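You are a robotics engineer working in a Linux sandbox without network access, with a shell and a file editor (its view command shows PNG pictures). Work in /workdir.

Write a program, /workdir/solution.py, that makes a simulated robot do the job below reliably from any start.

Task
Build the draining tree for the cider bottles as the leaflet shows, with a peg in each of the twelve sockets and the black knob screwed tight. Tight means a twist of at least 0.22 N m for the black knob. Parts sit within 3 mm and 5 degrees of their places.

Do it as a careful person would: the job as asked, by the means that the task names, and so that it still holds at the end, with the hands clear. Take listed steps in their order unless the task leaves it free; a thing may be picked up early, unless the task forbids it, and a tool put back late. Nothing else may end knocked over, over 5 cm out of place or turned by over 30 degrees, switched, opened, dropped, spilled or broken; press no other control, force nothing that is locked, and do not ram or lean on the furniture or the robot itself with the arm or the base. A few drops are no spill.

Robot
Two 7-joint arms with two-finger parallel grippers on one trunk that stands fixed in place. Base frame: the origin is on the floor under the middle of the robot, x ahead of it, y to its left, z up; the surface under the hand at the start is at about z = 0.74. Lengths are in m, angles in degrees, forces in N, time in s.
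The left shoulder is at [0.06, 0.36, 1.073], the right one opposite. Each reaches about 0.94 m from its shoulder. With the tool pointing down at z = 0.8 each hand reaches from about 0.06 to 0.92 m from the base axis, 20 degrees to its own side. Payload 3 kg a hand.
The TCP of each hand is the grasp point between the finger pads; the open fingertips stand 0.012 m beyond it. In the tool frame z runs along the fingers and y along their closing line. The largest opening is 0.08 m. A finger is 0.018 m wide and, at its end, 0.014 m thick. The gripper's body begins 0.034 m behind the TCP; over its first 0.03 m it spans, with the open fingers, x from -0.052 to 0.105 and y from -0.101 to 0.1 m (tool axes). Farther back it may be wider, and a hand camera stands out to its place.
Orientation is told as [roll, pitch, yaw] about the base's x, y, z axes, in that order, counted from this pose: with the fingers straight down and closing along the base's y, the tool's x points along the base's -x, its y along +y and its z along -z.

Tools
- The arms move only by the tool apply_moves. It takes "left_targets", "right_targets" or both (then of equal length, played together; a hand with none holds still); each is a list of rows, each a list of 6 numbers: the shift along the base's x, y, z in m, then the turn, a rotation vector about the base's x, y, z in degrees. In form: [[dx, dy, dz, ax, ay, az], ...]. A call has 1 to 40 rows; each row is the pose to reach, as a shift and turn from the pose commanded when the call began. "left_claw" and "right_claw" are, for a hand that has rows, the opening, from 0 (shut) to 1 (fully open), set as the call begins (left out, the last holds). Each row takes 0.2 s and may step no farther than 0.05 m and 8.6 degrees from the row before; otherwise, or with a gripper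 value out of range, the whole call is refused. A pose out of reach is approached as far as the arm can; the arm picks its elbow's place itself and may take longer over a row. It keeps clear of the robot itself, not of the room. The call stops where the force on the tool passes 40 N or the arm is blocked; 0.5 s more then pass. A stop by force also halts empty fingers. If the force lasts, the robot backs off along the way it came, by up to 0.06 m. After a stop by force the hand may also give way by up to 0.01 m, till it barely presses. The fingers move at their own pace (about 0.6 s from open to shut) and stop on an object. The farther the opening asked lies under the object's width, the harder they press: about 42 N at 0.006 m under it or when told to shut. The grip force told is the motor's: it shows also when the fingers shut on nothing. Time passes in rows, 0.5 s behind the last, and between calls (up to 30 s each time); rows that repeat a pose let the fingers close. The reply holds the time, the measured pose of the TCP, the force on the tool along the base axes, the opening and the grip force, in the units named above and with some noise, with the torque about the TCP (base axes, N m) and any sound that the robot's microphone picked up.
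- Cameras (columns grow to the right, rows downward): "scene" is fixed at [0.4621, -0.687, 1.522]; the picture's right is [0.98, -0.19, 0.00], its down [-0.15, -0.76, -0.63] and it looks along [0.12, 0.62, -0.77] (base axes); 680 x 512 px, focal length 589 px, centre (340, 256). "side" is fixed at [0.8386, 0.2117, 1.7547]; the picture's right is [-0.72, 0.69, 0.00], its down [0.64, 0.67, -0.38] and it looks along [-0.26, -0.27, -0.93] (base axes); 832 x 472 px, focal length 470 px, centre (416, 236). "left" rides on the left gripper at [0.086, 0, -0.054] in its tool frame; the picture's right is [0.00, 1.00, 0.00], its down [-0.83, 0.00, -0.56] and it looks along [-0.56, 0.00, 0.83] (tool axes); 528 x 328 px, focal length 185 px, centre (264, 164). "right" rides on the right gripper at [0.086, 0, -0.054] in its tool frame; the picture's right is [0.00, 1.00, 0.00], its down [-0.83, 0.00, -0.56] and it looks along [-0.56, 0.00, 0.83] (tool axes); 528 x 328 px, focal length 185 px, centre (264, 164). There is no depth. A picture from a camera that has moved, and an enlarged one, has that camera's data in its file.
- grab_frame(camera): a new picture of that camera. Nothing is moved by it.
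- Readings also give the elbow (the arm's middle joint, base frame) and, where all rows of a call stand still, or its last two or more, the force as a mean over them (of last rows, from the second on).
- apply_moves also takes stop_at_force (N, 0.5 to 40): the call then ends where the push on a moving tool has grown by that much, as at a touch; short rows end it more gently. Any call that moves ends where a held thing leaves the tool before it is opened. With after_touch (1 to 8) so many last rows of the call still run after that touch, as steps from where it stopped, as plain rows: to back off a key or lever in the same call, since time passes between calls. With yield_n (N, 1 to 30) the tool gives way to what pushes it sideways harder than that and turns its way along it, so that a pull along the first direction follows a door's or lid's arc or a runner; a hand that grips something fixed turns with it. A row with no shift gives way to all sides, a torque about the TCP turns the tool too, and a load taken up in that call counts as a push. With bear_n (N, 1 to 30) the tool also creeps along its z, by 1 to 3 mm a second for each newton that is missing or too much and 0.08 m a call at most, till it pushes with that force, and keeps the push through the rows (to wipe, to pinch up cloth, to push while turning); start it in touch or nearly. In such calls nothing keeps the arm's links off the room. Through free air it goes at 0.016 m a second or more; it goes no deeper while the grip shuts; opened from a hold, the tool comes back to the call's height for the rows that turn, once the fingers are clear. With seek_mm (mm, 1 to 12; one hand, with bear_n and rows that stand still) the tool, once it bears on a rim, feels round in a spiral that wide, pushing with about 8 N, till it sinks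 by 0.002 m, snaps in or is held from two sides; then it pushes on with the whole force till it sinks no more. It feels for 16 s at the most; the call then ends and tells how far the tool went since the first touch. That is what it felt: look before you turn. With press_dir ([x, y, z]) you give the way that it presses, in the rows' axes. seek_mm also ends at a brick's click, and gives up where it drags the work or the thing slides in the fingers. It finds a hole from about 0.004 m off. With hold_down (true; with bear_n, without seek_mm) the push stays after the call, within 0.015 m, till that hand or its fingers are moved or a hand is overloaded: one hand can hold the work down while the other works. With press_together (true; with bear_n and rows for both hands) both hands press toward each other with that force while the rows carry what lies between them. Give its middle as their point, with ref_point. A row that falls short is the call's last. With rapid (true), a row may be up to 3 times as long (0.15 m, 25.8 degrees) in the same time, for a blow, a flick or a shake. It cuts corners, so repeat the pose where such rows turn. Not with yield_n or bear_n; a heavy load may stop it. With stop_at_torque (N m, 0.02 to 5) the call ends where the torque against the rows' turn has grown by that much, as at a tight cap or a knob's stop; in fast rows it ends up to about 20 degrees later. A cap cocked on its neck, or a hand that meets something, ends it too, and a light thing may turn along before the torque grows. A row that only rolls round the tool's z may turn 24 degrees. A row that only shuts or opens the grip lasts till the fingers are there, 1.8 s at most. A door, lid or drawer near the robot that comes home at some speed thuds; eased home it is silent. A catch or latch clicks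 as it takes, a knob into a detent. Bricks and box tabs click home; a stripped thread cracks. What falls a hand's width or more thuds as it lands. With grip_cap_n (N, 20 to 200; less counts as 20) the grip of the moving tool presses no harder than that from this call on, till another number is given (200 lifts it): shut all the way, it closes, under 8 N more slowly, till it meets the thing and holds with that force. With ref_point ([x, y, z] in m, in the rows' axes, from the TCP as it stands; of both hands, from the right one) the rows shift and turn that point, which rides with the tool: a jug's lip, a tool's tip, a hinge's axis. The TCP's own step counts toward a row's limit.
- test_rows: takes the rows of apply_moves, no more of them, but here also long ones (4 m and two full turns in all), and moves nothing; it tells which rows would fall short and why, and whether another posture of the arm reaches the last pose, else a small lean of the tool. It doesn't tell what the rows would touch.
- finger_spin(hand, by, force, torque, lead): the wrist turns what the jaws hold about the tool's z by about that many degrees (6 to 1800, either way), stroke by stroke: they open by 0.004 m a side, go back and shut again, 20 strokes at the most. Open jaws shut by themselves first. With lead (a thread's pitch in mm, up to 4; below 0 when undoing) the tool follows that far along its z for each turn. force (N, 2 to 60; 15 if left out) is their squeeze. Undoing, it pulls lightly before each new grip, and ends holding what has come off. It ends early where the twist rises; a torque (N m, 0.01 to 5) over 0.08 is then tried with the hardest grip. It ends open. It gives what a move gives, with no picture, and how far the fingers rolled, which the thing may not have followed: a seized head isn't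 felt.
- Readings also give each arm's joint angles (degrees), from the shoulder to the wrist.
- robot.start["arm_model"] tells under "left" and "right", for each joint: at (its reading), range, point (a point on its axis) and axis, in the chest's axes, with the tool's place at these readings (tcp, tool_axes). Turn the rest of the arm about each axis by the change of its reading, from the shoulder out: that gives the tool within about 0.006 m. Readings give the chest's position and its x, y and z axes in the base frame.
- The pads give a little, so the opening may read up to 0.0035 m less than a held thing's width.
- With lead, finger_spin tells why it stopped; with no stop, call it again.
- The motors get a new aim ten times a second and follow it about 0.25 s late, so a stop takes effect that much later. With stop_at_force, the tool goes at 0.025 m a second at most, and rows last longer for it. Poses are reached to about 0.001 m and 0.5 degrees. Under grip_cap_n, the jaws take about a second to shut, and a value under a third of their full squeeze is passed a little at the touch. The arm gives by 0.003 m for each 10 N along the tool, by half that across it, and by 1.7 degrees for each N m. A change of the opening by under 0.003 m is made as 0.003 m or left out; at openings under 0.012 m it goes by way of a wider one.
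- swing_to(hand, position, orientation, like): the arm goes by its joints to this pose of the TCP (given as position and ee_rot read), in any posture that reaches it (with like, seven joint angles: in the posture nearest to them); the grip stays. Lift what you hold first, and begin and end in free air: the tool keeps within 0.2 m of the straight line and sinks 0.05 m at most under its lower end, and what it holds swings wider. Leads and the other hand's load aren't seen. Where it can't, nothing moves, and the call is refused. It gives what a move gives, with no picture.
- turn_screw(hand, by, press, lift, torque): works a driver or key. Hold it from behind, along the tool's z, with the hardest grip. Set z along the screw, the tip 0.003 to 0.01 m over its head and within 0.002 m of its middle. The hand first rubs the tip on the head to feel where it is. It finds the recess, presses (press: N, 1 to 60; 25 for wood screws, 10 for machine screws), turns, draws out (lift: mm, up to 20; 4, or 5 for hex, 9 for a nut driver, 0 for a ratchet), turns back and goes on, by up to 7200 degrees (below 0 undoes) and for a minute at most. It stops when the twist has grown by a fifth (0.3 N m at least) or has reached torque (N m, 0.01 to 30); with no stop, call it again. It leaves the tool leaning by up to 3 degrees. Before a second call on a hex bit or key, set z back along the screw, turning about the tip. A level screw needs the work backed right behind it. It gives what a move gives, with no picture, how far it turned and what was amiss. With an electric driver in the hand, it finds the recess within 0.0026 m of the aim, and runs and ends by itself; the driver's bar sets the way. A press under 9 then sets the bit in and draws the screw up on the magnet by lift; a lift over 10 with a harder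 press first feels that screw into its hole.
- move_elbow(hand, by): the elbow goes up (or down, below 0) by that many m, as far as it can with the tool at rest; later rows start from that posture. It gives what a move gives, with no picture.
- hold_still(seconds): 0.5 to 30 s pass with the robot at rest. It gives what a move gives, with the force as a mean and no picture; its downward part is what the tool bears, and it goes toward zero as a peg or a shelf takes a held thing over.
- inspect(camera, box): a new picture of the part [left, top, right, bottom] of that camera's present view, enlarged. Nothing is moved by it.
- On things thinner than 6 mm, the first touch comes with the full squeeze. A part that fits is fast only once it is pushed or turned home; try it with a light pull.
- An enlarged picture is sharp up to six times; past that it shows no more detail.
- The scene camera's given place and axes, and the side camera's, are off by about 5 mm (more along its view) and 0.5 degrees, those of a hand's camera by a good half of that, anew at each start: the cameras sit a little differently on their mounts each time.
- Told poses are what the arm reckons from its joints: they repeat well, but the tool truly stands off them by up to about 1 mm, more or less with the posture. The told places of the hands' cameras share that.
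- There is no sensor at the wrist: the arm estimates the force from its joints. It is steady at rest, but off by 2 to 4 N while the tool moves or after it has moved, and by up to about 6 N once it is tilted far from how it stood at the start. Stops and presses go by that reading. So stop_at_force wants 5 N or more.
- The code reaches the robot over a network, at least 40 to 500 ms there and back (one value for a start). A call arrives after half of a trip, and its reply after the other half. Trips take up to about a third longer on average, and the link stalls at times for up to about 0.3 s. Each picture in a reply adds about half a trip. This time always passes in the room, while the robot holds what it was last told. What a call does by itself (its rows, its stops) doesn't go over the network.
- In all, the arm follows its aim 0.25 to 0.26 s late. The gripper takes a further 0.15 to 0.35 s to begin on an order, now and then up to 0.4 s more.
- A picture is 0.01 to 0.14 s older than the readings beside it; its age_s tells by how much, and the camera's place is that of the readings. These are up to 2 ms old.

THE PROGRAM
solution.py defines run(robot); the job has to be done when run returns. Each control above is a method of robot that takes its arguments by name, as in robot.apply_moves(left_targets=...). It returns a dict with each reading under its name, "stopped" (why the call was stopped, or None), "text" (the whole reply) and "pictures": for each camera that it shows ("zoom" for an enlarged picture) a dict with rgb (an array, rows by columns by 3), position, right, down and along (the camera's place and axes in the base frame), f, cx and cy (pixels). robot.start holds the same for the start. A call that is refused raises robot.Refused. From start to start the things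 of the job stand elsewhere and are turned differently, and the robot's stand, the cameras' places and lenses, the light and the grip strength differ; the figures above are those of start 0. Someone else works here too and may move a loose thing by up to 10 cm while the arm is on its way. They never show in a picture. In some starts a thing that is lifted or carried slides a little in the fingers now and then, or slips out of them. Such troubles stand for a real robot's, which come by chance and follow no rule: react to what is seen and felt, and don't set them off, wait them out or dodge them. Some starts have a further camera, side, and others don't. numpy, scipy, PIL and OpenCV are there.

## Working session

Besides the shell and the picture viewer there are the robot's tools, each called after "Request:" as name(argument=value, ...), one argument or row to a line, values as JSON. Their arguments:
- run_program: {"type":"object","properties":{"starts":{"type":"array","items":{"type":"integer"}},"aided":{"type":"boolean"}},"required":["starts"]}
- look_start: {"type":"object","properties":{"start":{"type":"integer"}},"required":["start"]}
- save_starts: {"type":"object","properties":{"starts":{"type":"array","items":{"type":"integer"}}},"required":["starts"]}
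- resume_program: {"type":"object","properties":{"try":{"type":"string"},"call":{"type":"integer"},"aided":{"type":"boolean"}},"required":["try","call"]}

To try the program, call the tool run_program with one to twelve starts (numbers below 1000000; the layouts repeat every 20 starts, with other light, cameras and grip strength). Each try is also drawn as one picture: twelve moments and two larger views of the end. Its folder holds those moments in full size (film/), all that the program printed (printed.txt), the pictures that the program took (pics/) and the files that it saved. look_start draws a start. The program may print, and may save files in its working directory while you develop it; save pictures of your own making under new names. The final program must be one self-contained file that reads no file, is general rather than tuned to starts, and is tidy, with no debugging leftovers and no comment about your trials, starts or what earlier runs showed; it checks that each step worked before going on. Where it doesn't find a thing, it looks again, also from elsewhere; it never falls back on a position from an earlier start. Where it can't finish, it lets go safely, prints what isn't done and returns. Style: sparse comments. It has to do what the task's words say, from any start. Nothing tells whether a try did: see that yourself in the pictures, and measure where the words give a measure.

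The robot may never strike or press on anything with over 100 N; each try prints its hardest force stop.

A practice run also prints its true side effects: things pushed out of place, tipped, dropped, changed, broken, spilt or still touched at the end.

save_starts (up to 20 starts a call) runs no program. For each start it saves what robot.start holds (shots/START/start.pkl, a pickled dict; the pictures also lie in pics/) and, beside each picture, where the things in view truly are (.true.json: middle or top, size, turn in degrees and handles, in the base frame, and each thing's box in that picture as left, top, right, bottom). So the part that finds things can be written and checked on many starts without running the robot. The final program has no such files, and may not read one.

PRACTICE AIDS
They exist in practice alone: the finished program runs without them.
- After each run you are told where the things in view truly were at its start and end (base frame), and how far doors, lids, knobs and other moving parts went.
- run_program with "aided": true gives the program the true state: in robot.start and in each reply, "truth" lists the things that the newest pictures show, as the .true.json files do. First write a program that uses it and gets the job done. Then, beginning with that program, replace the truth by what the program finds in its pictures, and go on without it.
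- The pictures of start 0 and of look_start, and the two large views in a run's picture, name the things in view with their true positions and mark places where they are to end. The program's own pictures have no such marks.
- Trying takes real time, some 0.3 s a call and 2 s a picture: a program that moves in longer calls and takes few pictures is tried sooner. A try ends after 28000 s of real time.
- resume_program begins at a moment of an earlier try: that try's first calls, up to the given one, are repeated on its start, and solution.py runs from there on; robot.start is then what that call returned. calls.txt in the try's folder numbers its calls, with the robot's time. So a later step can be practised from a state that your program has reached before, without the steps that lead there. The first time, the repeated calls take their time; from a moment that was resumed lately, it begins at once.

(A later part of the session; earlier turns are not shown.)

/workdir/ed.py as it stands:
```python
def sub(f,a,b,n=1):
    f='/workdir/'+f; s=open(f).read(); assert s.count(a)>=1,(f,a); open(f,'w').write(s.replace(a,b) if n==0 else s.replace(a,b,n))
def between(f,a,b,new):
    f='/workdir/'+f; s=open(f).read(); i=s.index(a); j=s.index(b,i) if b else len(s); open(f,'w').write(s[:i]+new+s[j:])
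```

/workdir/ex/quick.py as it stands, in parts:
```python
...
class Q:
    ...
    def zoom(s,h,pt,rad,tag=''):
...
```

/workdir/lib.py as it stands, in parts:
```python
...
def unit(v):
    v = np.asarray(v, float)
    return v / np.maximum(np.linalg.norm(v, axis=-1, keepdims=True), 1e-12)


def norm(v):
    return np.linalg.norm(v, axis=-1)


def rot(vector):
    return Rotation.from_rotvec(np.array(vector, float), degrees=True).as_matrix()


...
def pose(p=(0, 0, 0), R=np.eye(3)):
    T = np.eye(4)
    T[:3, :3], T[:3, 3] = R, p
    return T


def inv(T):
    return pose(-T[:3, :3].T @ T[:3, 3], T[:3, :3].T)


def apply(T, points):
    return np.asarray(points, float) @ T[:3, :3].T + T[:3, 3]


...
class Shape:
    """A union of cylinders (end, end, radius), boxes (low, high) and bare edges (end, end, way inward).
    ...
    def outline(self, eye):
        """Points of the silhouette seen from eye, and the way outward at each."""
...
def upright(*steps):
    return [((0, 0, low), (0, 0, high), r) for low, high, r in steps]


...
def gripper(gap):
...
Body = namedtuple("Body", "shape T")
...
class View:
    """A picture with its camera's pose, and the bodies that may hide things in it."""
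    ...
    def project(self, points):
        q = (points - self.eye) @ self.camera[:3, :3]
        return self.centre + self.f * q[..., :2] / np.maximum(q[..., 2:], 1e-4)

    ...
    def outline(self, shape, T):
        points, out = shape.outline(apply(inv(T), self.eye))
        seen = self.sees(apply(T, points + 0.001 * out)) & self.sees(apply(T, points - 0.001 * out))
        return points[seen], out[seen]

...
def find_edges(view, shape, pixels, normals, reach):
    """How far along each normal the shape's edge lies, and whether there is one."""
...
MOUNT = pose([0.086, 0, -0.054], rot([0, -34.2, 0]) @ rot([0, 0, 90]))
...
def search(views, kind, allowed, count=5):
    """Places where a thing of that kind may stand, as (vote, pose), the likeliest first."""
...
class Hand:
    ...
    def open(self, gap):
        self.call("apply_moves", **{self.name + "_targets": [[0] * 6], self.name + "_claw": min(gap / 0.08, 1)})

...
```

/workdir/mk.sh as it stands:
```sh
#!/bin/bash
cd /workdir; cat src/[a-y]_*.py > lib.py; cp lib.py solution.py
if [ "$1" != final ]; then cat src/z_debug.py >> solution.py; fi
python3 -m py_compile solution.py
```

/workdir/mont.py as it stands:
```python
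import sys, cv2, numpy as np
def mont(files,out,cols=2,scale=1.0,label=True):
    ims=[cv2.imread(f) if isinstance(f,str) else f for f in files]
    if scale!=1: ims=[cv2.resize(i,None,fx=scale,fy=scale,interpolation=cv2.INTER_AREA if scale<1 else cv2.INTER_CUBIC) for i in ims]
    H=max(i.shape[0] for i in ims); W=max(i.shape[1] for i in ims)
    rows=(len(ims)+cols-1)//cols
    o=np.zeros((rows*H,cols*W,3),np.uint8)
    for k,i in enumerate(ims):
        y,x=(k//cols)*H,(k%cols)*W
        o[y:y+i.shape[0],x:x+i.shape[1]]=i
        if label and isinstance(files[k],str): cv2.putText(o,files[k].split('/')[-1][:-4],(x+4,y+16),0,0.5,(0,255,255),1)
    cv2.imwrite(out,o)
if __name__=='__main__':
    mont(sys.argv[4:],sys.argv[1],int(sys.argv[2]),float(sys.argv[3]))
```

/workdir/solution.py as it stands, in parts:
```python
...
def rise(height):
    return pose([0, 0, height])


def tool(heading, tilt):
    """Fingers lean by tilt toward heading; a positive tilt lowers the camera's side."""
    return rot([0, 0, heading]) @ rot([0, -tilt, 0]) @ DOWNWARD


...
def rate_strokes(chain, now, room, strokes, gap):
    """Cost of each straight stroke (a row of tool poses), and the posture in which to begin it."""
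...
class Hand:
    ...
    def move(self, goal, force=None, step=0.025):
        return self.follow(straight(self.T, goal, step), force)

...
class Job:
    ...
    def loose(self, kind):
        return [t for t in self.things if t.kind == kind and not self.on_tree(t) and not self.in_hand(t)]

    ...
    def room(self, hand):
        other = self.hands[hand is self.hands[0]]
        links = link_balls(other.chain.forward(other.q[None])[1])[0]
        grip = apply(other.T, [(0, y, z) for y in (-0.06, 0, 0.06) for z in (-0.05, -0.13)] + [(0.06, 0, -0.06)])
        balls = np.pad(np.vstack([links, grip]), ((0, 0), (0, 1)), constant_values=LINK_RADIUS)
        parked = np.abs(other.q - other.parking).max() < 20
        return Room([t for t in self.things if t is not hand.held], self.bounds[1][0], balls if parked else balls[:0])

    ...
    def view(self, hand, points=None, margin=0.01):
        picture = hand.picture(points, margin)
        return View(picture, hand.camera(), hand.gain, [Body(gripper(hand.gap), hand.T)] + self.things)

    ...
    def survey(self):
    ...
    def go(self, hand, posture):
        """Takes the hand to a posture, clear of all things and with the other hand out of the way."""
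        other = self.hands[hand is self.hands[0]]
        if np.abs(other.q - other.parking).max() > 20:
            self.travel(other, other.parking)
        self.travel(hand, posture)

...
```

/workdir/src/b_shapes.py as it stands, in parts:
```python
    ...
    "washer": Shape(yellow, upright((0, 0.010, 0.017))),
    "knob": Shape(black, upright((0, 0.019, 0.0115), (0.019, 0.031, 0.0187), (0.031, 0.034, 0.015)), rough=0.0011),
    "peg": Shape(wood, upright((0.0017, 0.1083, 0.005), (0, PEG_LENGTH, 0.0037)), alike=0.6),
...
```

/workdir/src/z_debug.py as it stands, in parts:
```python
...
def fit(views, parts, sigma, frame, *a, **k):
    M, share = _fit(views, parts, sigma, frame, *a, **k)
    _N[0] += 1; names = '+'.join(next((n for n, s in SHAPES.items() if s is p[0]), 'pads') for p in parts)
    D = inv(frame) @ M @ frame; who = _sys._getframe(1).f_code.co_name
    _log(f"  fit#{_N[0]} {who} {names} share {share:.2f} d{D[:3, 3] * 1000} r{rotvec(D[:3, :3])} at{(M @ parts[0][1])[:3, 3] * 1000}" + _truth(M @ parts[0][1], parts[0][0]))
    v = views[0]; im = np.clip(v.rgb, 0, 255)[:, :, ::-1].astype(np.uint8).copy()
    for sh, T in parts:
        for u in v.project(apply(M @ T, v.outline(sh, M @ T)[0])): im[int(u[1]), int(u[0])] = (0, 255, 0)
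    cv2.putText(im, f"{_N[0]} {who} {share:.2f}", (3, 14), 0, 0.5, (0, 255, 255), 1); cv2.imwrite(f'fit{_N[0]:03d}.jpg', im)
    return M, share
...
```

```bash
cd /workdir; cat > lg.sh <<'E'
#!/bin/bash
# condensed log: anomalies only
for d in "$@"; do echo "== $d"; grep -v 'grip gap\|^\[[0-9|]*\] plan peg\|bring last 0 \|apply_moves stopped in row [0-9]* ([a-z]* hand): the force on the tool changed\|feed left -\?[0-2]\.' $d/log.txt | awk '!/fit#/ || /share 0\.[0-4]/' | sed 's/  */ /g' | cut -c1-190; done
E
chmod +x lg.sh; ./lg.sh runs/016_start1[1-6]
```

```text
== runs/016_start11
[9|20] survey (array([ 0.4, -0.6]), array([1.1, 0.6])) leaflet[910. 44.] dish[752.3 7.6] rod[752.3 7.6] block[525.7 243.2] block[ 551.5 -226.6] hub[787.2 247.1] hub[ 822.8 -233.3] spacer[581
[9|20] plan hub right cost 5.16 lean 55 at[ 822.8 -233.3 740. ] q[ -7. 58. 9. 64. 51. 70. -115.] cpu 1.1
[200|138] feed left -3.4 F[0.0, 1.0, -0.6] cpu 0.0
[202|140] plan spacer left cost 3.61 lean 0 at[581.2 8.9 740. ] q[ 34. 27. -1. 110. 0. 44. 4.] cpu 1.1
[225|154] bring last 66 q[ 26. 50. 2. 47. -2. 83. -48.] gap 0.0253 cpu 0.4
[234|159] plan hub left cost 2.10 lean 0 at[787.2 247.1 740. ] q[ 8. 45. 1. 78. -1. 57. -50.] cpu 1.4
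[247|170] bring last 4 q[ 26. 50. 2. 45. -1. 84. -54.] gap 0.0259 cpu 0.6
[256|175] plan washer right cost 1.91 lean 0 at[ 653.3 -355.2 740. ] q[ 0. 22. 0. 118. -0. 40. -45.] cpu 0.9
[285|193] plan knob right cost 0.39 lean 0 at[ 587.4 -405.4 740. ] q[ -5. 13. 0. 132. -0. 35. 25.] cpu 0.4
[294|199] fit#41 settle knob share 0.48 d[-0.3 0. 0. ] r[-0. 0. -0.] at[ 588.6 -406.9 740. ]
[377|211] right finger_spin ['fingers rolled: 1070.0', 'strokes: 7'] p[749.5 6.7 983. ] gap 0.0557
[441|212] right finger_spin ['fingers rolled: 900.0', 'strokes: 6'] p[749.8 6.1 980. ] gap 0.0566
[484|213] right finger_spin the twist at the wrist rose to the torque asked for ['fingers rolled: 224.0', 'strokes: 5'] p[749.7 5.7 980. ] gap 0.0566
[635|319] real 729 cpu 38
== runs/016_start12
[27|23] fit#10 settle knob share 0.00 d[1.2 0.2 0. ] r[-0. 0. -0.] at[713.5 -98.7 740. ]
[27|24] fit#11 settle knob share 0.00 d[1.9 0. 0. ] r[0. 0. 0.] at[ 722.5 -129.2 740. ]
[34|28] find knob cpu 0.7
[34|28] survey (array([ 0.4, -0.6]), array([1.1, 0.6])) leaflet[914. 16.] dish[668. 5.1] rod[668. 5.1] block[591.6 234.9] block[ 637.7 -220.5] hub[ 891.7 -268.2] hub[766.7 224.3] spacer[499.
[34|28] plan hub right cost 5.14 lean 55 at[ 891.7 -268.2 740. ] q[ 8. 58. 8. 66. 103. -5. -108.] cpu 1.7
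[114|70] feed left 9.6 F[-0.8, 0.6, 2.0] cpu 0.0
[256|159] plan spacer right cost 3.26 lean 0 at[499.3 230.3 740. ] q[53. 45. -0. 78. 0. 57. 53.] cpu 0.8
[273|171] bring last 66 q[31. 31. 0. 80. -0. 69. 76.] gap 0.0255 cpu 0.4
[283|176] plan hub left cost 2.62 lean 0 at[766.7 224.3 740. ] q[ 10. 42. 1. 84. -1. 54. -26.] cpu 1.7
[306|190] bring last 4 q[ 29. 29. 1. 80. -1. 71. -16.] gap 0.0252 cpu 0.4
[316|195] plan washer right cost 1.91 lean 0 at[ 809.9 -383.6 740. ] q[-2. 48. -0. 73. 0. 59. 58.] cpu 0.8
[349|214] plan knob right cost 0.07 lean 0 at[ 629.4 -388. 740. ] q[ -3. 19. 0. 123. -0. 38. 42.] cpu 0.3
[357|220] fit#43 settle knob share 0.40 d[ 0.8 -0.5 0. ] r[-0. 0. -0.] at[ 631.7 -388.5 740. ]
[362|224] find knob cpu 0.2
[362|224] pick again cpu 0.4
[362|224] plan knob right cost 0.38 lean 0 at[ 630.8 -387.1 740. ] q[ -3. 19. 0. 123. -0. 39. -63.] cpu 0.2
[369|229] fit#45 settle knob share 0.46 d[0.1 1. 0. ] r[-0. -0. 0.] at[ 630.9 -383.1 740. ]
[380|235] fit#46 measure_hold knob share 0.38 d[-0. -0. -1.2] r[0. 0.3 0. ] at[669. 2.8 996.5]
[380|235] bring: TROUBLE the knob doesn't sit in the fingers as it should
[380|235] GATHER knob the knob doesn't sit in the fingers as it should
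[380|235] hand left 0.0411 [ 270.8 620.1 1159.8] None
[380|235] hand right 0.0362 [ 669.2 3. 1018.6] knob
[384|237] CRASH measure_hold:1051 < bring:1170 < insert:1198 < install:1226 < _jinstall:1334 < thread:1239 < build:1255 < run:1262 < run:1320 Trouble("the knob doesn't sit in the fingers as 
[384|237] real 411 cpu 27
== runs/016_start13
[10|20] survey (array([ 0.3, -0.5]), array([1. , 0.8])) leaflet[730. 100.] dish[489.5 117.4] rod[489.5 117.4] block[461. 442.4] block[ 450.8 -129.7] hub[600.2 359.5] hub[331.1 -66.6] spacer[
[10|20] plan hub left cost 5.25 lean 55 at[600.2 359.5 740. ] q[ -15. 37. 2. 96. 32. 92. -150.] cpu 1.7
[158|103] posture off [ -1.5 -2. -17.6 152.6 -0.7 29.3 -137.8] [-16.32669952028954, -1.862351161128952, -2.610122915746179, 152.52833659048812, -0.18318414392280502, 29.33111913042907, -138.
[176|116] feed left -3.4 F[-1.3, -2.8, 6.6] cpu 0.0
[203|135] plan spacer left cost 3.49 lean 0 at[618.8 451.8 740. ] q[-10. 18. 0. 124. -0. 38. -99.] cpu 0.9
[221|147] bring last 66 q[ 24. -7. 5. 132. 1. 55. -106.] gap 0.0255 cpu 0.4
[231|152] plan hub left cost 1.98 lean 0 at[331.1 -66.6 740. ] q[ 47. 10. 10. 136. -3. 34. -107.] cpu 1.5
[245|163] bring last 4 q[ 28. -8. 1. 131. 1. 58. -109.] gap 0.0257 cpu 0.5
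[256|168] plan washer left cost 1.78 lean 15 at[ 527.8 -289.5 740. ] q[ 48. 54. 6. 65. 9. 53. -58.] cpu 1.3
[273|178] fit#40 measure_rod rod+dish+spacer+hub share 0.49 d[ 0.3 0.9 -0.6] r[-0. -0.1 -0.1] at[490.3 119.2 739.4] truth[-0. 0.3 -0.6]
[281|183] plan knob right cost 0.94 lean 0 at[667.4 22.7 740. ] q[32. 41. 1. 85. -1. 54. 48.] cpu 0.7
[303|196] fit#42 measure_hold knob share 0.34 d[-0. 0.1 -0.9] r[-0. -0. 0.] at[490. 119. 997.5]
[303|196] bring: TROUBLE the knob doesn't sit in the fingers as it should
[303|196] GATHER knob the knob doesn't sit in the fingers as it should
[303|196] hand left 0.0494 [ 270.1 620.1 1160.1] None
[303|196] hand right 0.0364 [ 489.6 118.8 1019.3] knob
[306|198] CRASH measure_hold:1051 < bring:1170 < insert:1198 < install:1226 < _jinstall:1334 < thread:1239 < build:1255 < run:1262 < run:1320 Trouble("the knob doesn't sit in the fingers as 
[306|198] real 346 cpu 26
== runs/016_start14
[10|20] survey (array([ 0.4, -0.5]), array([1.1, 0.8])) leaflet[862. 108.] dish[563.2 184.8] rod[563.2 184.8] block[591.7 408.2] block[503.6 -61.2] hub[747.2 -32.2] hub[759. 160.9] spacer[73
[10|20] plan hub left cost 5.14 lean 55 at[747.2 -32.2 740. ] q[ 37. 48. -4. 81. 128. 5. -128.] cpu 1.7
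[97|67] feed left -3.4 F[3.1, 1.8, 5.4] cpu 0.0
[136|96] fit#24 measure_hold peg share 0.49 d[-0.3 -0. 0.1] r[-0. -0.3 0. ] at[561. 130.7 825.4] truth[-0.2 -1.6 0.7]
[198|137] plan spacer left cost 3.49 lean 0 at[734.4 553.5 740. ] q[-16. 38. 0. 90. -0. 52. -1.] cpu 1.3
[217|150] bring last 66 q[ 15. -0. 4. 125. 0. 56. 34.] gap 0.0243 cpu 0.4
[226|155] plan hub left cost 2.59 lean 15 at[759. 160.9 740. ] q[ 10. 46. 3. 77. 14. 62. -111.] cpu 2.1
[243|166] fit#37 measure_rod rod+dish+hub+spacer share 0.44 d[-0.7 -0.5 -0.1] r[-0. -0. 0.2] at[561.4 184.6 739.9] truth[-0.6 -0.4 -0.1]
[243|166] bring last 4 q[ 12. 6. 5. 112. 7. 76. -153.] gap 0.0259 cpu 0.5
[254|171] plan washer right cost 1.87 lean 0 at[ 647.3 -240.2 740. ] q[ 12. 23. -0. 116. 0. 41. 11.] cpu 1.2
[282|188] plan knob right cost 0.07 lean 0 at[ 822.7 -244.1 740. ] q[ 9. 54. 0. 63. -0. 64. 84.] cpu 0.2
[366|203] right finger_spin ['fingers rolled: 940.0', 'strokes: 6'] p[562.5 185.5 983.3] gap 0.0556
[432|204] right finger_spin ['fingers rolled: 900.0', 'strokes: 6'] p[561.5 184.6 981.5] gap 0.0564
[471|205] right finger_spin the twist at the wrist rose to the torque asked for ['fingers rolled: 311.0', 'strokes: 4'] p[562.5 185.3 980.8] gap 0.0554
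[590|291] feed left 5.6 F[1.9, -1.2, 1.3] cpu 0.0
[629|315] real 759 cpu 37
== runs/016_start15
[9|20] survey (array([ 0.3, -0.6]), array([1. , 0.6])) leaflet[710. -92.] dish[529. 4.5] rod[529. 4.5] block[ 499.7 -297. ] block[462. 295.9] hub[ 573.2 -458.6] hub[605.8 235.6] spacer[651.7
[9|20] plan hub right cost 5.12 lean 55 at[ 573.2 -458.6 740. ] q[ -27. 22. -0. 123. 59. 69. -143.] cpu 1.0
[194|137] plan spacer left cost 3.35 lean 0 at[651.7 365.9 740. ] q[ -1. 21. -0. 118. 0. 40. -46.] cpu 0.9
[211|149] bring last 66 q[ 30. 9. 7. 113. -1. 59. -22.] gap 0.0245 cpu 0.4
[219|154] plan hub left cost 1.85 lean 0 at[605.8 235.6 740. ] q[ 12. 17. 1. 125. -0. 38. -8.] cpu 0.8
[232|165] bring last 6 q[ 31. 8. 7. 111. -1. 61. -24.] gap 0.0258 cpu 0.4
[238|168] feed left 9.0 F[-0.3, 4.9, -1.5] cpu 0.0
[241|170] plan washer left cost 1.21 lean 0 at[ 395.6 -212.6 740. ] q[ 54. 32. 6. 101. -4. 47. 2.] cpu 0.7
[264|186] plan knob right cost 0.81 lean 0 at[ 658.4 -194.8 740. ] q[ 15. 26. 0. 111. -0. 43. 15.] cpu 0.6
[275|193] fit#41 settle knob share 0.39 d[0.3 0.4 0. ] r[ 0. -0. 0.] at[ 661.7 -196. 740. ]
[279|197] find knob cpu 0.3
[279|197] pick again cpu 0.5
[279|197] plan knob right cost 0.44 lean 0 at[ 659.2 -194.4 740. ] q[ 15. 26. 0. 111. -0. 43. 15.] cpu 0.2
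[295|208] fit#44 measure_hold knob share 0.29 d[ 0. -0. -0.6] r[ 0. 0.2 -0. ] at[528.1 5.3 997.3]
[295|208] bring: TROUBLE the knob doesn't sit in the fingers as it should
[295|208] GATHER knob the knob doesn't sit in the fingers as it should
[295|208] hand left 0.0493 [ 269.8 620.2 1159.9] None
[295|208] hand right 0.0367 [ 528. 5.2 1017.7] knob
[298|210] CRASH measure_hold:1051 < bring:1170 < insert:1198 < install:1226 < _jinstall:1334 < thread:1239 < build:1255 < run:1262 < run:1320 Trouble("the knob doesn't sit in the fingers as 
[298|210] real 357 cpu 26
== runs/016_start16
[12|20] survey (array([ 0.3, -0.5]), array([1. , 0.8])) leaflet[798. 248.] dish[568.6 124.8] rod[568.6 124.8] block[588.9 370.2] block[ 416.1 -119.4] hub[715.2 340.9] hub[607.1 -60.6] spacer
[12|20] plan hub right cost 5.26 lean 55 at[607.1 -60.6 740. ] q[ 9. 44. 8. 87. 41. 84. -136.] cpu 1.4
[121|69] feed left -3.7 F[2.0, 5.0, 4.8] cpu 0.0
[204|118] feed left -3.7 F[-2.7, -0.3, 4.9] cpu 0.0
[244|138] plan spacer left cost 3.80 lean 0 at[622.3 513. 740. ] q[ -15. 20. 0. 120. -0. 39. -120.] cpu 1.5
[265|150] bring last 66 q[ 18. 4. 7. 119. -1. 57. -94.] gap 0.0253 cpu 0.4
[276|155] plan hub left cost 1.94 lean 0 at[715.2 340.9 740. ] q[ 1. 31. 0. 103. -0. 46. -46.] cpu 1.4
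[293|166] bring last 4 q[ 20. 3. 6. 118. -1. 59. -39.] gap 0.0255 cpu 0.6
[304|171] plan washer left cost 1.19 lean 0 at[ 552.1 -204.7 740. ] q[48. 48. 1. 73. -1. 59. 4.] cpu 1.1
[331|187] plan knob left cost 0.12 lean 0 at[361.6 5.9 740. ] q[ 41. 4. 9. 144. -1. 31. 20.] cpu 0.1
[423|205] left finger_spin ['fingers rolled: 1130.0', 'strokes: 7'] p[568. 126.8 982.8] gap 0.0554
[487|206] left finger_spin ['fingers rolled: 900.0', 'strokes: 6'] p[567.7 126.5 980.1] gap 0.0554
[532|207] left finger_spin the twist at the wrist rose to the torque asked for ['fingers rolled: 183.0', 'strokes: 5'] p[567.8 127. 980.4] gap 0.0563
[639|272] feed left -3.3 F[-1.4, -2.9, 3.9] cpu 0.0
[699|310] real 815 cpu 35
```

```bash
cd /workdir && r=runs/016_start; python3 mont.py /tmp/a.png 3 0.8 ${r}12/fit043.jpg ${r}12/fit046.jpg ${r}13/fit042.jpg ${r}15/fit041.jpg ${r}15/fit044.jpg ${r}14/fit024.jpg ${r}14/fit037.jpg ${r}12/fit010.jpg ${r}11/fit041.jpg; grep -h 'knob share' runs/016*/log.txt | cut -c1-110 | sed 's/  */ /g' | awk '{print $3,$6}' | tr '\n' ';'; grep -B6 'feed left 9' ${r}12/log.txt ${r}15/log.txt -h| cut -c1-170
```

```text
settle 0.86;settle 0.48;measure_hold 0.67;settle 0.00;settle 0.00;settle 0.99;settle 0.40;settle 0.94;settle 0.46;measure_hold 0.38;settle 0.76;settle 0.53;measure_hold 0.34;settle 0.94;settle 0.58;measure_hold 0.69;settle 0.67;settle 0.39;settle 0.69;settle 0.50;measure_hold 0.29;settle 0.58;settle 0.58;measure_hold 0.58;[99|60]   left apply_moves stopped in row 3 (left hand): the force on the tool changed by as much as w  p[751.5  28.  874.3] gap 0.0092
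[102|62]   left apply_moves stopped in row 3 (left hand): the force on the tool changed by as much as w  p[751.5  29.2 874.3] gap 0.0092
[104|64]   left apply_moves stopped in row 3 (left hand): the force on the tool changed by as much as w  p[751.1  30.7 874.4] gap 0.0092
[107|66]   left apply_moves stopped in row 3 (left hand): the force on the tool changed by as much as w  p[751.1  30.3 874.3] gap 0.0092
[110|68]   left apply_moves stopped in row 3 (left hand): the force on the tool changed by as much as w  p[749.8  29.4 875. ] gap 0.0092
[114|70]   left apply_moves stopped in row 6 (left hand): the force on the tool changed by as much as w  p[733.3  23.  851.1] gap 0.0092
[114|70] feed left 9.6 F[-0.8, 0.6, 2.0] cpu 0.0
--
[224|159]   fit#35 settle hub share 0.92 d[ 0.5  1.  -0. ] r[-0.  -0.1  0.2] at[604.7 235.2 740. ] truth[-0.4 -0.8 -0. ] dyaw 0.0
[228|161]   grip gap 0.0258
[232|165]   fit#36 measure_hold hub share 0.77 d[-0.2 -0.1 -1.1] r[-0.  -0.4  0. ] at[529.1   1.7 996.5] truth[-0.1 -1.3 -0.5] dyaw 0.5
[232|165]   fit#37 measure_rod rod+dish+hub+spacer share 0.51 d[-0.1 -0.6 -0.3] r[ 0.1 -0.2  0.1] at[529.4   1.9 739.7] truth[ 2.  -4.3 -0.3]
[232|165] bring last 6 q[ 31.   8.   7. 111.  -1.  61. -24.] gap 0.0258 cpu 0.4
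[238|168]   left apply_moves stopped in row 9 (left hand): the force on the tool changed by as much as w  p[528.    4.2 952.4] gap 0.0258
[238|168] feed left 9.0 F[-0.3, 4.9, -1.5] cpu 0.0
```

View /tmp/a.png

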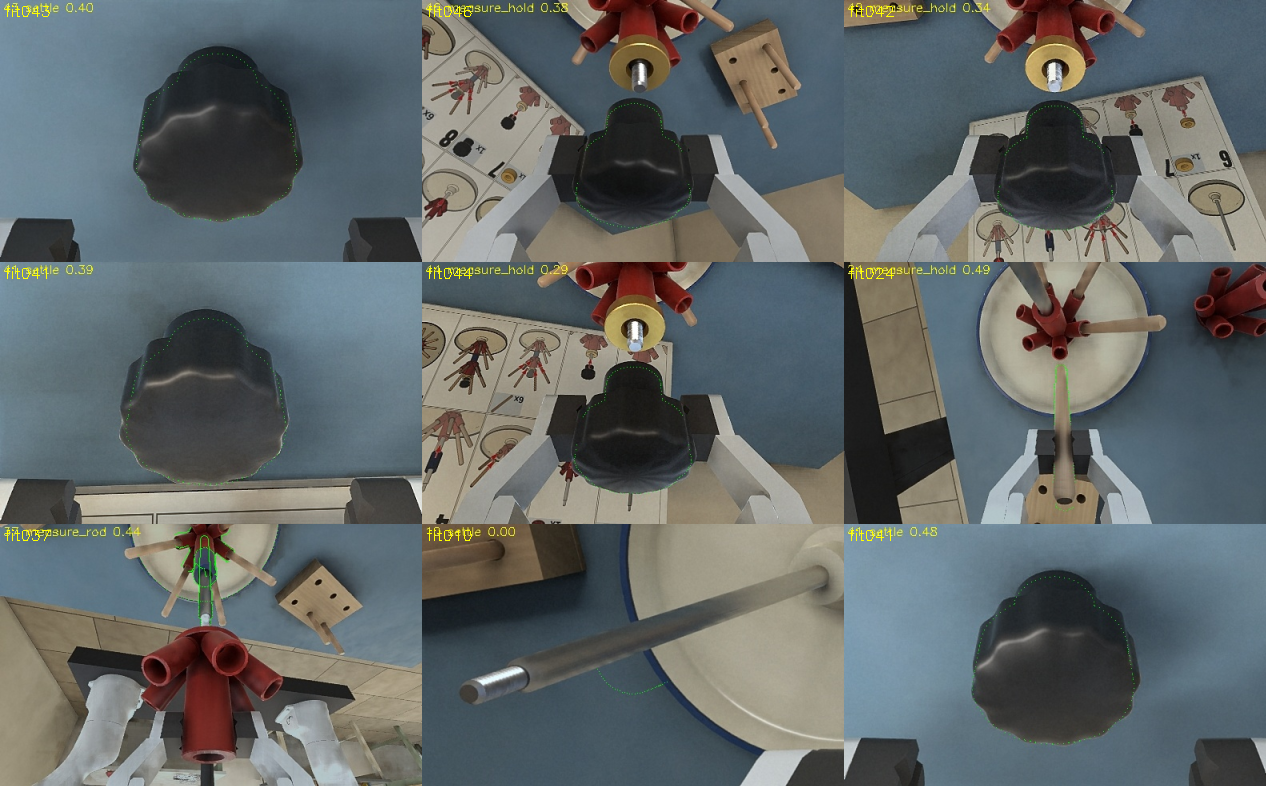

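```bash
cd /workdir && r=runs/016_start; grep -B12 'feed left 9.6' ${r}12/log.txt | head -7| cut -c1-170;  grep 'measure_rod\|settle hub\|settle dish' ${r}15/log.txt | cut -c1-170;  python3 mont.py /tmp/a.png 2 1 ${r}15/fit037.jpg ${r}15/fit034.jpg ${r}12/fit016.jpg ${r}12/fit017.jpg; ls ${r}15/pics | tail -8; cat ${r}15/pics/$(ls ${r}15/pics | grep zoom.json | tail -1); tail -12 ${r}15/calls.txt | cut -c1-150
```

```text
[71|44] plan peg left cost 2.34 lean 60 at[568.1 283.1 744. ] q[  -4.   13.    1.  140.   98.   52. -149.] cpu 1.6
[84|51]   fit#16 settle block share 0.66 d[ 1.2  1.2 -0. ] r[-0.  -0.  -0.4] at[590.5 231.6 740. ]
[88|53]   grip gap 0.0092
[95|57]   fit#17 measure_hold peg share 0.56 d[ 0.2 -0.   0.2] r[-0.  -0.1  0. ] at[723.1  19.7 833.9] truth[6.4 0.1 9.1]
[95|57]   fit#18 settle hub share 0.55 d[-1.2 -0.3 -0. ] r[-0.   0.  -0.7] at[668.9   8.  770. ] truth[ 0.8  3.1 -0. ] dyaw -0.7
[95|57] bring last 0 q[  5.  65.  12.  58.  64.  79. -86.] gap 0.0092 cpu 0.4
[99|60]   left apply_moves stopped in row 3 (left hand): the force on the tool changed by as much as w  p[751.5  28.  874.3] gap 0.0092
[9|13]   fit#3 settle dish share 0.71 d[-0.8 -0.5 -0. ] r[ 0. -0. -0.] at[529.    4.5 740. ] truth[ 2.  -1.6 -0. ]
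[9|16]   fit#6 settle hub share 0.90 d[ 0.3 -0.9 -0. ] r[ 0. -0. -2.] at[ 573.2 -458.6  740. ] truth[ 0.2  1.3 -0. ] dyaw 0.0
[9|17]   fit#7 settle hub share 0.89 d[ 0.5  0.4 -0. ] r[-0.  -0.  -1.2] at[605.8 235.6 740. ] truth[ 0.8 -0.4 -0. ] dyaw -0.2
[29|26]   fit#11 settle hub share 0.66 d[1.7 0.9 0. ] r[-0.  -0.  -0.6] at[ 574.2 -456.9  740. ] truth[1.2 3.  0. ] dyaw -0.6
[38|32]   fit#13 measure_rod rod+dish share 0.62 d[0.3 0.5 0.1] r[ 0. -0. -0.] at[529.5   5.  740.1] truth[ 2.4 -1.   0.1]
[69|47]   fit#16 settle hub share 0.97 d[-0.5  0.1 -0. ] r[ 0.  -0.1  0. ] at[527.5   6.  770. ] truth[-0.5  1.  -0. ] dyaw 0.0
[96|65]   fit#19 settle hub share 0.70 d[-0.1 -1.1 -0. ] r[ 0.  -0.  -0.9] at[528.4   5.4 770. ] truth[ 1.4 -0.6 -0. ] dyaw -0.9
[118|81]   fit#22 settle hub share 0.91 d[ 0.1 -1.  -0. ] r[0.  0.  2.1] at[527.8   6.4 770. ] truth[ 0.8  1.4 -0. ] dyaw 0.2
[138|97]   fit#25 settle hub share 0.83 d[ 0.1 -0.  -0. ] r[ 0.   0.  -0.7] at[527.8   6.4 770. ] truth[ 0.8  0.4 -0. ] dyaw -0.5
[161|114]   fit#28 settle hub share 0.88 d[-0.2 -1.   0. ] r[-0.  -0.   1.3] at[530.    7.2 770. ] truth[ 3.   2.2 -0. ] dyaw -0.2
[187|132]   fit#31 settle hub share 0.61 d[-0.5  0.  -0. ] r[ 0.  -0.  -0.2] at[526.8   6.8 770. ] truth[-1.2  0.8 -0. ] dyaw 0.6
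[211|149]   fit#34 measure_rod rod+dish+hub share 0.58 d[-0.5 -2.8 -0.2] r[ 0.  -0.1 -0. ] at[529.2   2.2 739.8] truth[ 2.  -3.9 -0.2]
[224|159]   fit#35 settle hub share 0.92 d[ 0.5  1.  -0. ] r[-0.  -0.1  0.2] at[604.7 235.2 740. ] truth[-0.4 -0.8 -0. ] dyaw 0.0
[232|165]   fit#37 measure_rod rod+dish+hub+spacer share 0.51 d[-0.1 -0.6 -0.3] r[ 0.1 -0.2  0.1] at[529.4   1.9 739.7] truth[ 2.  -4.3 -0.3]
[257|181]   fit#40 measure_rod rod+dish+spacer+hub share 0.52 d[-0.1  4.2 -1. ] r[-0.  -0.1  0.1] at[528.8   5.6 739. ] truth[ 1.7 -0.4 -1. ]
232_right.json
232_right.png
234_zoom.json
234_zoom.png
241_zoom.json
241_zoom.png
242_right.json
242_right.png
{"position": [0.4451, -0.0174, 1.073], "right": [-0.2548, 0.967, 0.0044], "down": [0.8051, 0.2096, 0.5548], "along": [0.5356, 0.1448, -0.8319], "f": 316.2, "cx": 267.4, "cy": 61.5, "age_s": 0.04}199 283.6 s apply_moves
200 283.7 s grab_frame
201 285.1 s apply_moves
202 285.2 s inspect
203 287.7 s apply_moves
204 289.4 s apply_moves
205 291.1 s apply_moves
206 293.5 s swing_to
207 295.1 s swing_to
208 295.2 s inspect
209 295.4 s grab_frame
210 297.6 s apply_moves
```

View /tmp/a.png

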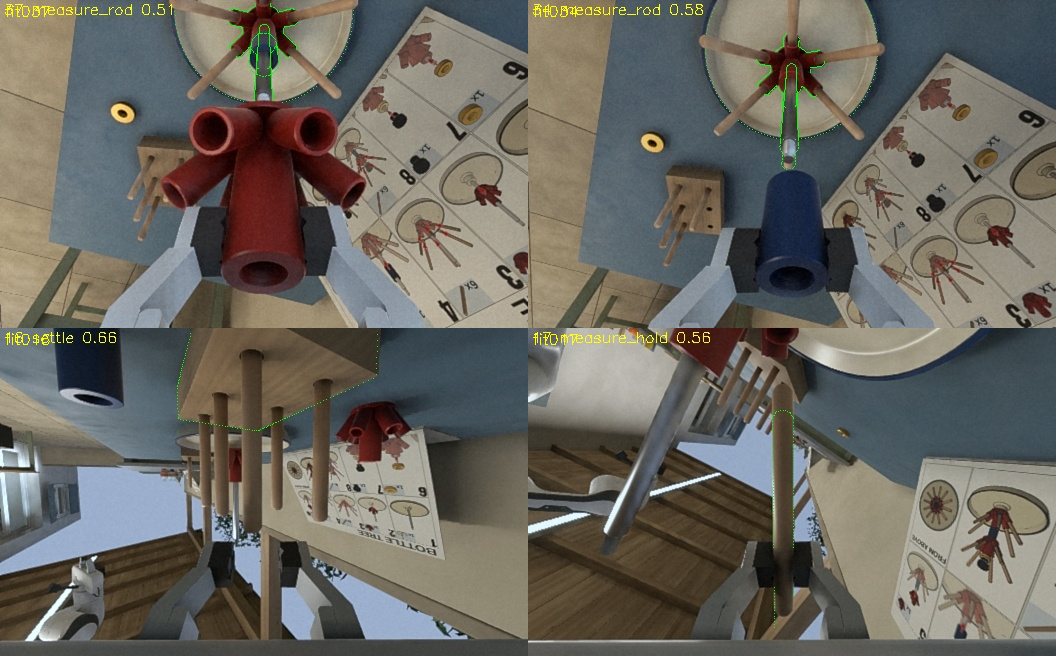

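```bash
cd /workdir && cat > knobfit.py <<'E'
import json,glob,re
from lib import *
from PIL import Image
from scipy.optimize import least_squares
def load(f):
    j=json.load(open(f)); j['rgb']=np.array(Image.open(f[:-4]+'png').convert('RGB')); 
    return j,pose(j['position'],Rotation.from_matrix(np.array([j['right'],j['down'],j['along']]).T).as_matrix())
data=[]
for run,n,hand in (('016_start12',43,'right'),('016_start12',45,'right'),('016_start15',41,'right'),('016_start11',41,'right'),('015_start0',76,'right'),('015_start0',11,'left'),('016_start12',46,'right'),('016_start15',44,'right'),('016_start13',42,'right')):
    d='runs/'+run; log=open(d+'/log.txt').read()
    ref=cv2.imread(f'{d}/fit{n:03d}.jpg')[:,:,::-1].astype(float).mean(2); fs=sorted(glob.glob(d+'/pics/*zoom.json'))
    f=max(fs,key=lambda f:np.corrcoef(np.array(Image.open(f[:-4]+'png').convert('L').resize((528,328)))[::4,::4].ravel(),ref[::4,::4].ravel())[0,1])
    P,cam=load(f); at=np.array(re.search(rf'fit#{n} .*at\[(.*?)\]',log).group(1).split(),float)/1000
    m=re.findall(r'mount_from_pads.*d\[(.*?)\] r\[(.*?)\] at\[(.*?)\]',log)[hand=='right']; sh=np.array(m[2].split(),float)/1000; r=np.array(m[1].split(),float)
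    mount=inv(pose(sh,rot(MOUNT[:3,:3]@r)))@MOUNT; T=cam@inv(MOUNT)
    held='measure_hold' in re.search(rf'fit#{n} .*',log).group(0)
    data.append((View(P,T@mount,1.0,[Body(gripper(0.036 if held else 0.054),T)]),at,held,T))
def shape(p): return Shape(black,upright((0,p[1],p[0]),(p[1],p[3],p[2]),(p[3],p[5],p[4])),spacing=0.001)
p=np.array([0.0125,0.017,0.0198,0.031,0.016,0.034]); offs=np.zeros((len(data),2))
for it,reach in enumerate((0.003,0.002,0.0015,0.001)):
    obs=[]
    for (v,at,held,T),o in zip(data,offs):
        K=pose(at+[*o,0]); pts,out=v.outline(shape(p),K); px=v.project(apply(K,pts)); nr=unit(v.project(apply(K,pts+1e-4*out))-px); sc=v.f/norm(at-v.eye)
        off,ok=find_edges(v,shape(p),px,nr,reach*sc); obs.append((px+off[:,None]*nr)[ok])
    def res(x):
        R=[]; s=shape(x[:6]/1000); s.spacing=0.0002
        for (v,at,held,T),o,e in zip(data,x[6:].reshape(-1,2)/1000,obs):
            K=pose(at+[*o,0]); pts,out=s.outline(apply(inv(K),v.eye)); px=v.project(apply(K,pts)); nr=unit(v.project(apply(K,pts+1e-4*out))-px)
            i=cKDTree(px).query(e)[1]; R.append(((e-px[i])*nr[i]).sum(1)/(v.f/norm(at-v.eye))*1000)
        return np.concatenate(R)
    s=least_squares(res,np.r_[p,offs.ravel()]*1000,loss='soft_l1',f_scale=0.4,diff_step=None,x_scale=1,jac=lambda x:np.array([(res(x+0.2*e)-res(x-0.2*e))/0.4 for e in np.eye(len(x))]).T,max_nfev=6)
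    p=s.x[:6]/1000; offs=s.x[6:].reshape(-1,2)/1000; print(s.x.round(1),np.median(np.abs(s.fun)))
ims=[]
for (v,at,held,T),o in zip(data,offs):
    K=pose(at+[*o,0]); im=v.rgb[:,:,::-1].astype(np.uint8).copy()
    for u in v.project(apply(K,v.outline(shape(p),K)[0])): cv2.circle(im,(int(u[0]),int(u[1])),1,(0,255,0),-1)
    ims.append(im)
from mont import mont; mont(ims[::2]+ims[5:6],'/tmp/a.png',3,0.7)
E
python3 knobfit.py
```

```text
[12.1 18.8 19.2 32.4 16.4 34.6 -1.6  1.1 -0.9 -3.6 -0.6 -0.7 -0.6  1.2
 -0.7 -1.3  1.1  0.3 -1.4 -3.1 -2.1 -1.3 -2.2  0.5] 0.30715080506264586
[11.9 19.  19.2 32.3 16.8 34.4 -1.7  1.2 -1.  -3.8 -0.3 -1.2 -0.7  1.2
 -0.7 -1.3  2.4 -9.3 -1.5 -3.3 -2.4 -1.4 -2.4  0.5] 0.2933942477447647
[11.9 19.1 19.2 32.3 17.  34.3 -1.6  1.2 -0.9 -3.8 -0.5 -1.6 -0.7  1.3
 -0.7 -1.2  2.4 -8.5 -1.6 -3.3 -2.2 -1.4 -2.3  0.5] 0.28177631010815496
[11.9 19.1 19.2 32.3 16.8 34.4 -1.7  1.2 -0.9 -3.8 -0.4 -2.  -0.8  1.3
 -0.7 -1.3  2.7 -6.9 -1.7 -3.4 -2.3 -1.4 -2.3  0.5] 0.24832997582522387
```

View /tmp/a.png

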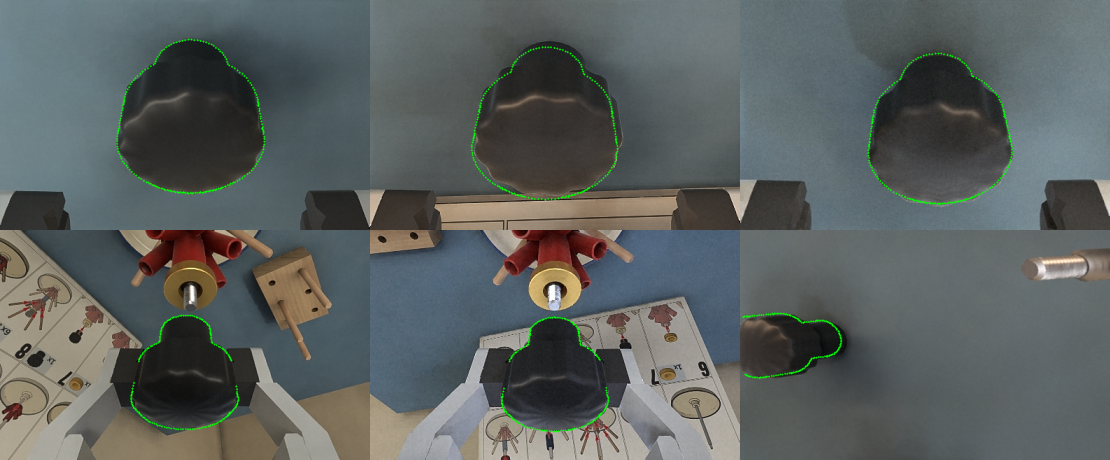

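```bash
cd /workdir && python3 - <<'E'
from ed import *
sub('src/b_shapes.py','upright((0, 0.019, 0.0115), (0.019, 0.031, 0.0187), (0.031, 0.034, 0.015))','upright((0, 0.019, 0.012), (0.019, 0.032, 0.0193), (0.032, 0.0345, 0.0165))')
sub('src/z_debug.py',"    v = views[0]; im","    _pickle.dump(([dict(rgb=cv2.imencode('.jpg', np.clip(v.rgb, 0, 255).astype(np.uint8), [1, 97])[1], f=v.f, cx=v.centre[0], cy=v.centre[1], camera=v.camera, blockers=[(getattr(b, 'kind', None) or b.shape.boxes[0][0][1] * 2, b.T) for b in v.blockers]) for v in views], names, [p[1] for p in parts], sigma, frame, a, M, share, who), open(f'fit{_N[0]:03d}.pkl', 'wb'))\n    v = views[0]; im")
E
./mk.sh; cat >> solution.py <<'E'
def run(robot):
    job = Job(robot); job.survey(); hand = job.hands[1]; out = []
    knob = job.loose('knob')[0]
    hand.open(0.08)
    for heading, tilt, back, h in ((0, 0, 0, 0.06), (90, 0, 0, 0.06), (180, 0, 0, 0.06), (-90, 0, 0, 0.06), (0, 50, 0.02, 0.05), (40, 50, 0.02, 0.05), (-40, 50, 0.02, 0.05)):
        T = pose(knob.T[:3, 3] + [0, 0, h] - back * rot([0, 0, heading])[:, 0], tool(heading, tilt))
        cost, q = rate_strokes(hand.chain, hand.q, job.room(hand), np.array([[rise(0.05) @ T, T]]), 0.08)
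        print(heading, tilt, cost)
        if np.isfinite(cost[0]):
            job.go(hand, q[0]); hand.move(T, 10); v = job.view(hand, knob.points)
            out.append((dict(rgb=v.rgb, f=v.f, cx=v.centre[0], cy=v.centre[1]), v.camera, hand.T, knob.T))
    _pickle.dump(out, open('knob.pkl', 'wb'))
E
```

```text
(no output)
```

Request:
run_program(
  starts=[0],
  aided=true,
)

```text
start 0: the program ran to its end; ended at 58 s after 38 calls; force stops 0; side effects: none; picture: runs/017_start0/film.png
truly, at the start (base frame, m): enamel drip dish middle [0.602, -0.02, 0.856], turned -72.0 degrees; six-socket hub middle [0.75, 0.197, 0.773], turned 104.0 degrees; tree peg middle [0.598, 0.29, 0.799], turned -111.0 degrees; tree peg middle [0.581, 0.245, 0.799], turned -111.0 degrees; tree peg middle [0.564, 0.2, 0.799], turned -111.0 degrees; tree peg middle [0.643, 0.273, 0.799], turned -111.0 degrees; tree peg middle [0.626, 0.228, 0.799], turned -111.0 degrees; tree peg middle [0.608, 0.183, 0.799], turned -111.0 degrees; six-socket hub middle [0.782, -0.366, 0.773], turned 152.0 degrees; tree peg middle [0.477, -0.2, 0.799], turned -96.0 degrees; tree peg middle [0.472, -0.248, 0.799], turned -96.0 degrees; tree peg middle [0.466, -0.295, 0.799], turned -96.0 degrees; tree peg middle [0.525, -0.205, 0.799], turned -96.0 degrees; tree peg middle [0.519, -0.253, 0.799], turned -96.0 degrees; tree peg middle [0.514, -0.301, 0.799], turned -96.0 degrees; blue spacer middle [0.413, 0.372, 0.762], turned 160.0 degrees
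truly, at the end (base frame, m): enamel drip dish middle [0.602, -0.02, 0.856], turned -72.0 degrees; six-socket hub middle [0.75, 0.197, 0.773], turned 104.0 degrees; tree peg middle [0.598, 0.29, 0.799], turned -111.0 degrees; tree peg middle [0.581, 0.245, 0.799], turned -111.0 degrees; tree peg middle [0.564, 0.2, 0.799], turned -111.0 degrees; tree peg middle [0.643, 0.273, 0.799], turned -111.0 degrees; tree peg middle [0.626, 0.228, 0.799], turned -111.0 degrees; tree peg middle [0.608, 0.183, 0.799], turned -111.0 degrees; six-socket hub middle [0.782, -0.366, 0.773], turned 152.0 degrees; tree peg middle [0.477, -0.2, 0.799], turned -96.0 degrees; tree peg middle [0.472, -0.248, 0.799], turned -96.0 degrees; tree peg middle [0.466, -0.295, 0.799], turned -96.0 degrees; tree peg middle [0.525, -0.205, 0.799], turned -96.0 degrees; tree peg middle [0.519, -0.253, 0.799], turned -96.0 degrees; tree peg middle [0.514, -0.301, 0.799], turned -96.0 degrees; blue spacer middle [0.413, 0.372, 0.762], turned 160.0 degrees
0 0 [0.3]
90 0 [0.4]
180 0 [0.4]
-90 0 [1.1]
0 50 [inf]
40 50 [2.2]
-40 50 [inf]
```

```bash
cd /workdir && cat > knobfit.py <<'E'
import pickle
from lib import *
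from scipy.optimize import least_squares
D=pickle.load(open('runs/017_start0/knob.pkl','rb'))
views=[View(P,cam,1.0,[Body(gripper(0.08),T)]) for P,cam,T,K in D]; K0=D[0][3]
def shape(p): return Shape(black,upright((0,p[1],p[0]),(p[1],p[3],p[2]),(p[3],p[5],p[4])),spacing=0.001)
x=np.r_[12,19,19.3,32,16.5,34.5,0,0,0,0,0]
def Kof(x,T): return pose(K0[:3,3]+[x[6]/1000,x[7]/1000,0]+T[:3,:3]@x[8:11]/1000)
for it,reach in enumerate((0.005,0.004,0.003,0.002,0.0015,0.001)):
    obs=[]
    for v,d in zip(views,D):
        K=Kof(x,d[2]); s=shape(x[:6]/1000); pts,out=v.outline(s,K); px=v.project(apply(K,pts)); nr=unit(v.project(apply(K,pts+1e-4*out))-px); sc=v.f/norm(K[:3,3]-v.eye)
        off,ok=find_edges(v,s,px,nr,reach*sc); obs.append((px+off[:,None]*nr)[ok])
    def res(x):
        R=[]; s=shape(x[:6]/1000); s.spacing=0.0002
        for v,d,e in zip(views,D,obs):
            K=Kof(x,d[2]); pts,out=s.outline(apply(inv(K),v.eye)); px=v.project(apply(K,pts)); nr=unit(v.project(apply(K,pts+1e-4*out))-px)
            i=cKDTree(px).query(e)[1]; R.append(((e-px[i])*nr[i]).sum(1)/(v.f/norm(K[:3,3]-v.eye))*1000)
        return np.concatenate(R+[x[8:11]*1.0])
    s=least_squares(res,x,loss='soft_l1',f_scale=0.4,jac=lambda x:np.array([(res(x+0.2*e)-res(x-0.2*e))/0.4 for e in np.eye(len(x))]).T,max_nfev=6)
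    x=s.x; print(s.x.round(1),np.median(np.abs(s.fun)))
ims=[]
for v,d in zip(views,D):
    K=Kof(x,d[2]); im=v.rgb[:,:,::-1].astype(np.uint8).copy()
    for u in v.project(apply(K,v.outline(shape(x[:6]/1000),K)[0]))[::2]: cv2.circle(im,(int(u[0]),int(u[1])),1,(0,255,0),-1)
    ims.append(im)
from mont import mont; mont([ims[0],ims[2],ims[4]],'/tmp/a.png',3,0.8)
E
python3 knobfit.py
```

```text
[11.5 18.7 19.  31.9 16.9 33.8  0.7 -0.3 -0.1 -0.  -0.3] 0.44220186785796506
[11.4 18.5 18.8 31.3 16.8 33.3  0.6 -0.3  0.7  0.  -1.7] 0.42228428812982
[11.4 18.5 18.8 31.3 16.8 33.3  0.6 -0.3  0.7  0.  -1.7] 0.41557816531554276
[11.5 18.5 18.9 31.  16.7 33.1  0.7 -0.2  0.9 -0.  -2.1] 0.31967533000345544
[11.6 18.7 19.  31.  16.6 33.2  0.8 -0.2  1.1 -0.  -2.1] 0.2978931205134446
[11.6 18.7 19.  31.  16.6 33.2  0.8 -0.2  1.1 -0.1 -2.1] 0.2481101071683739
```

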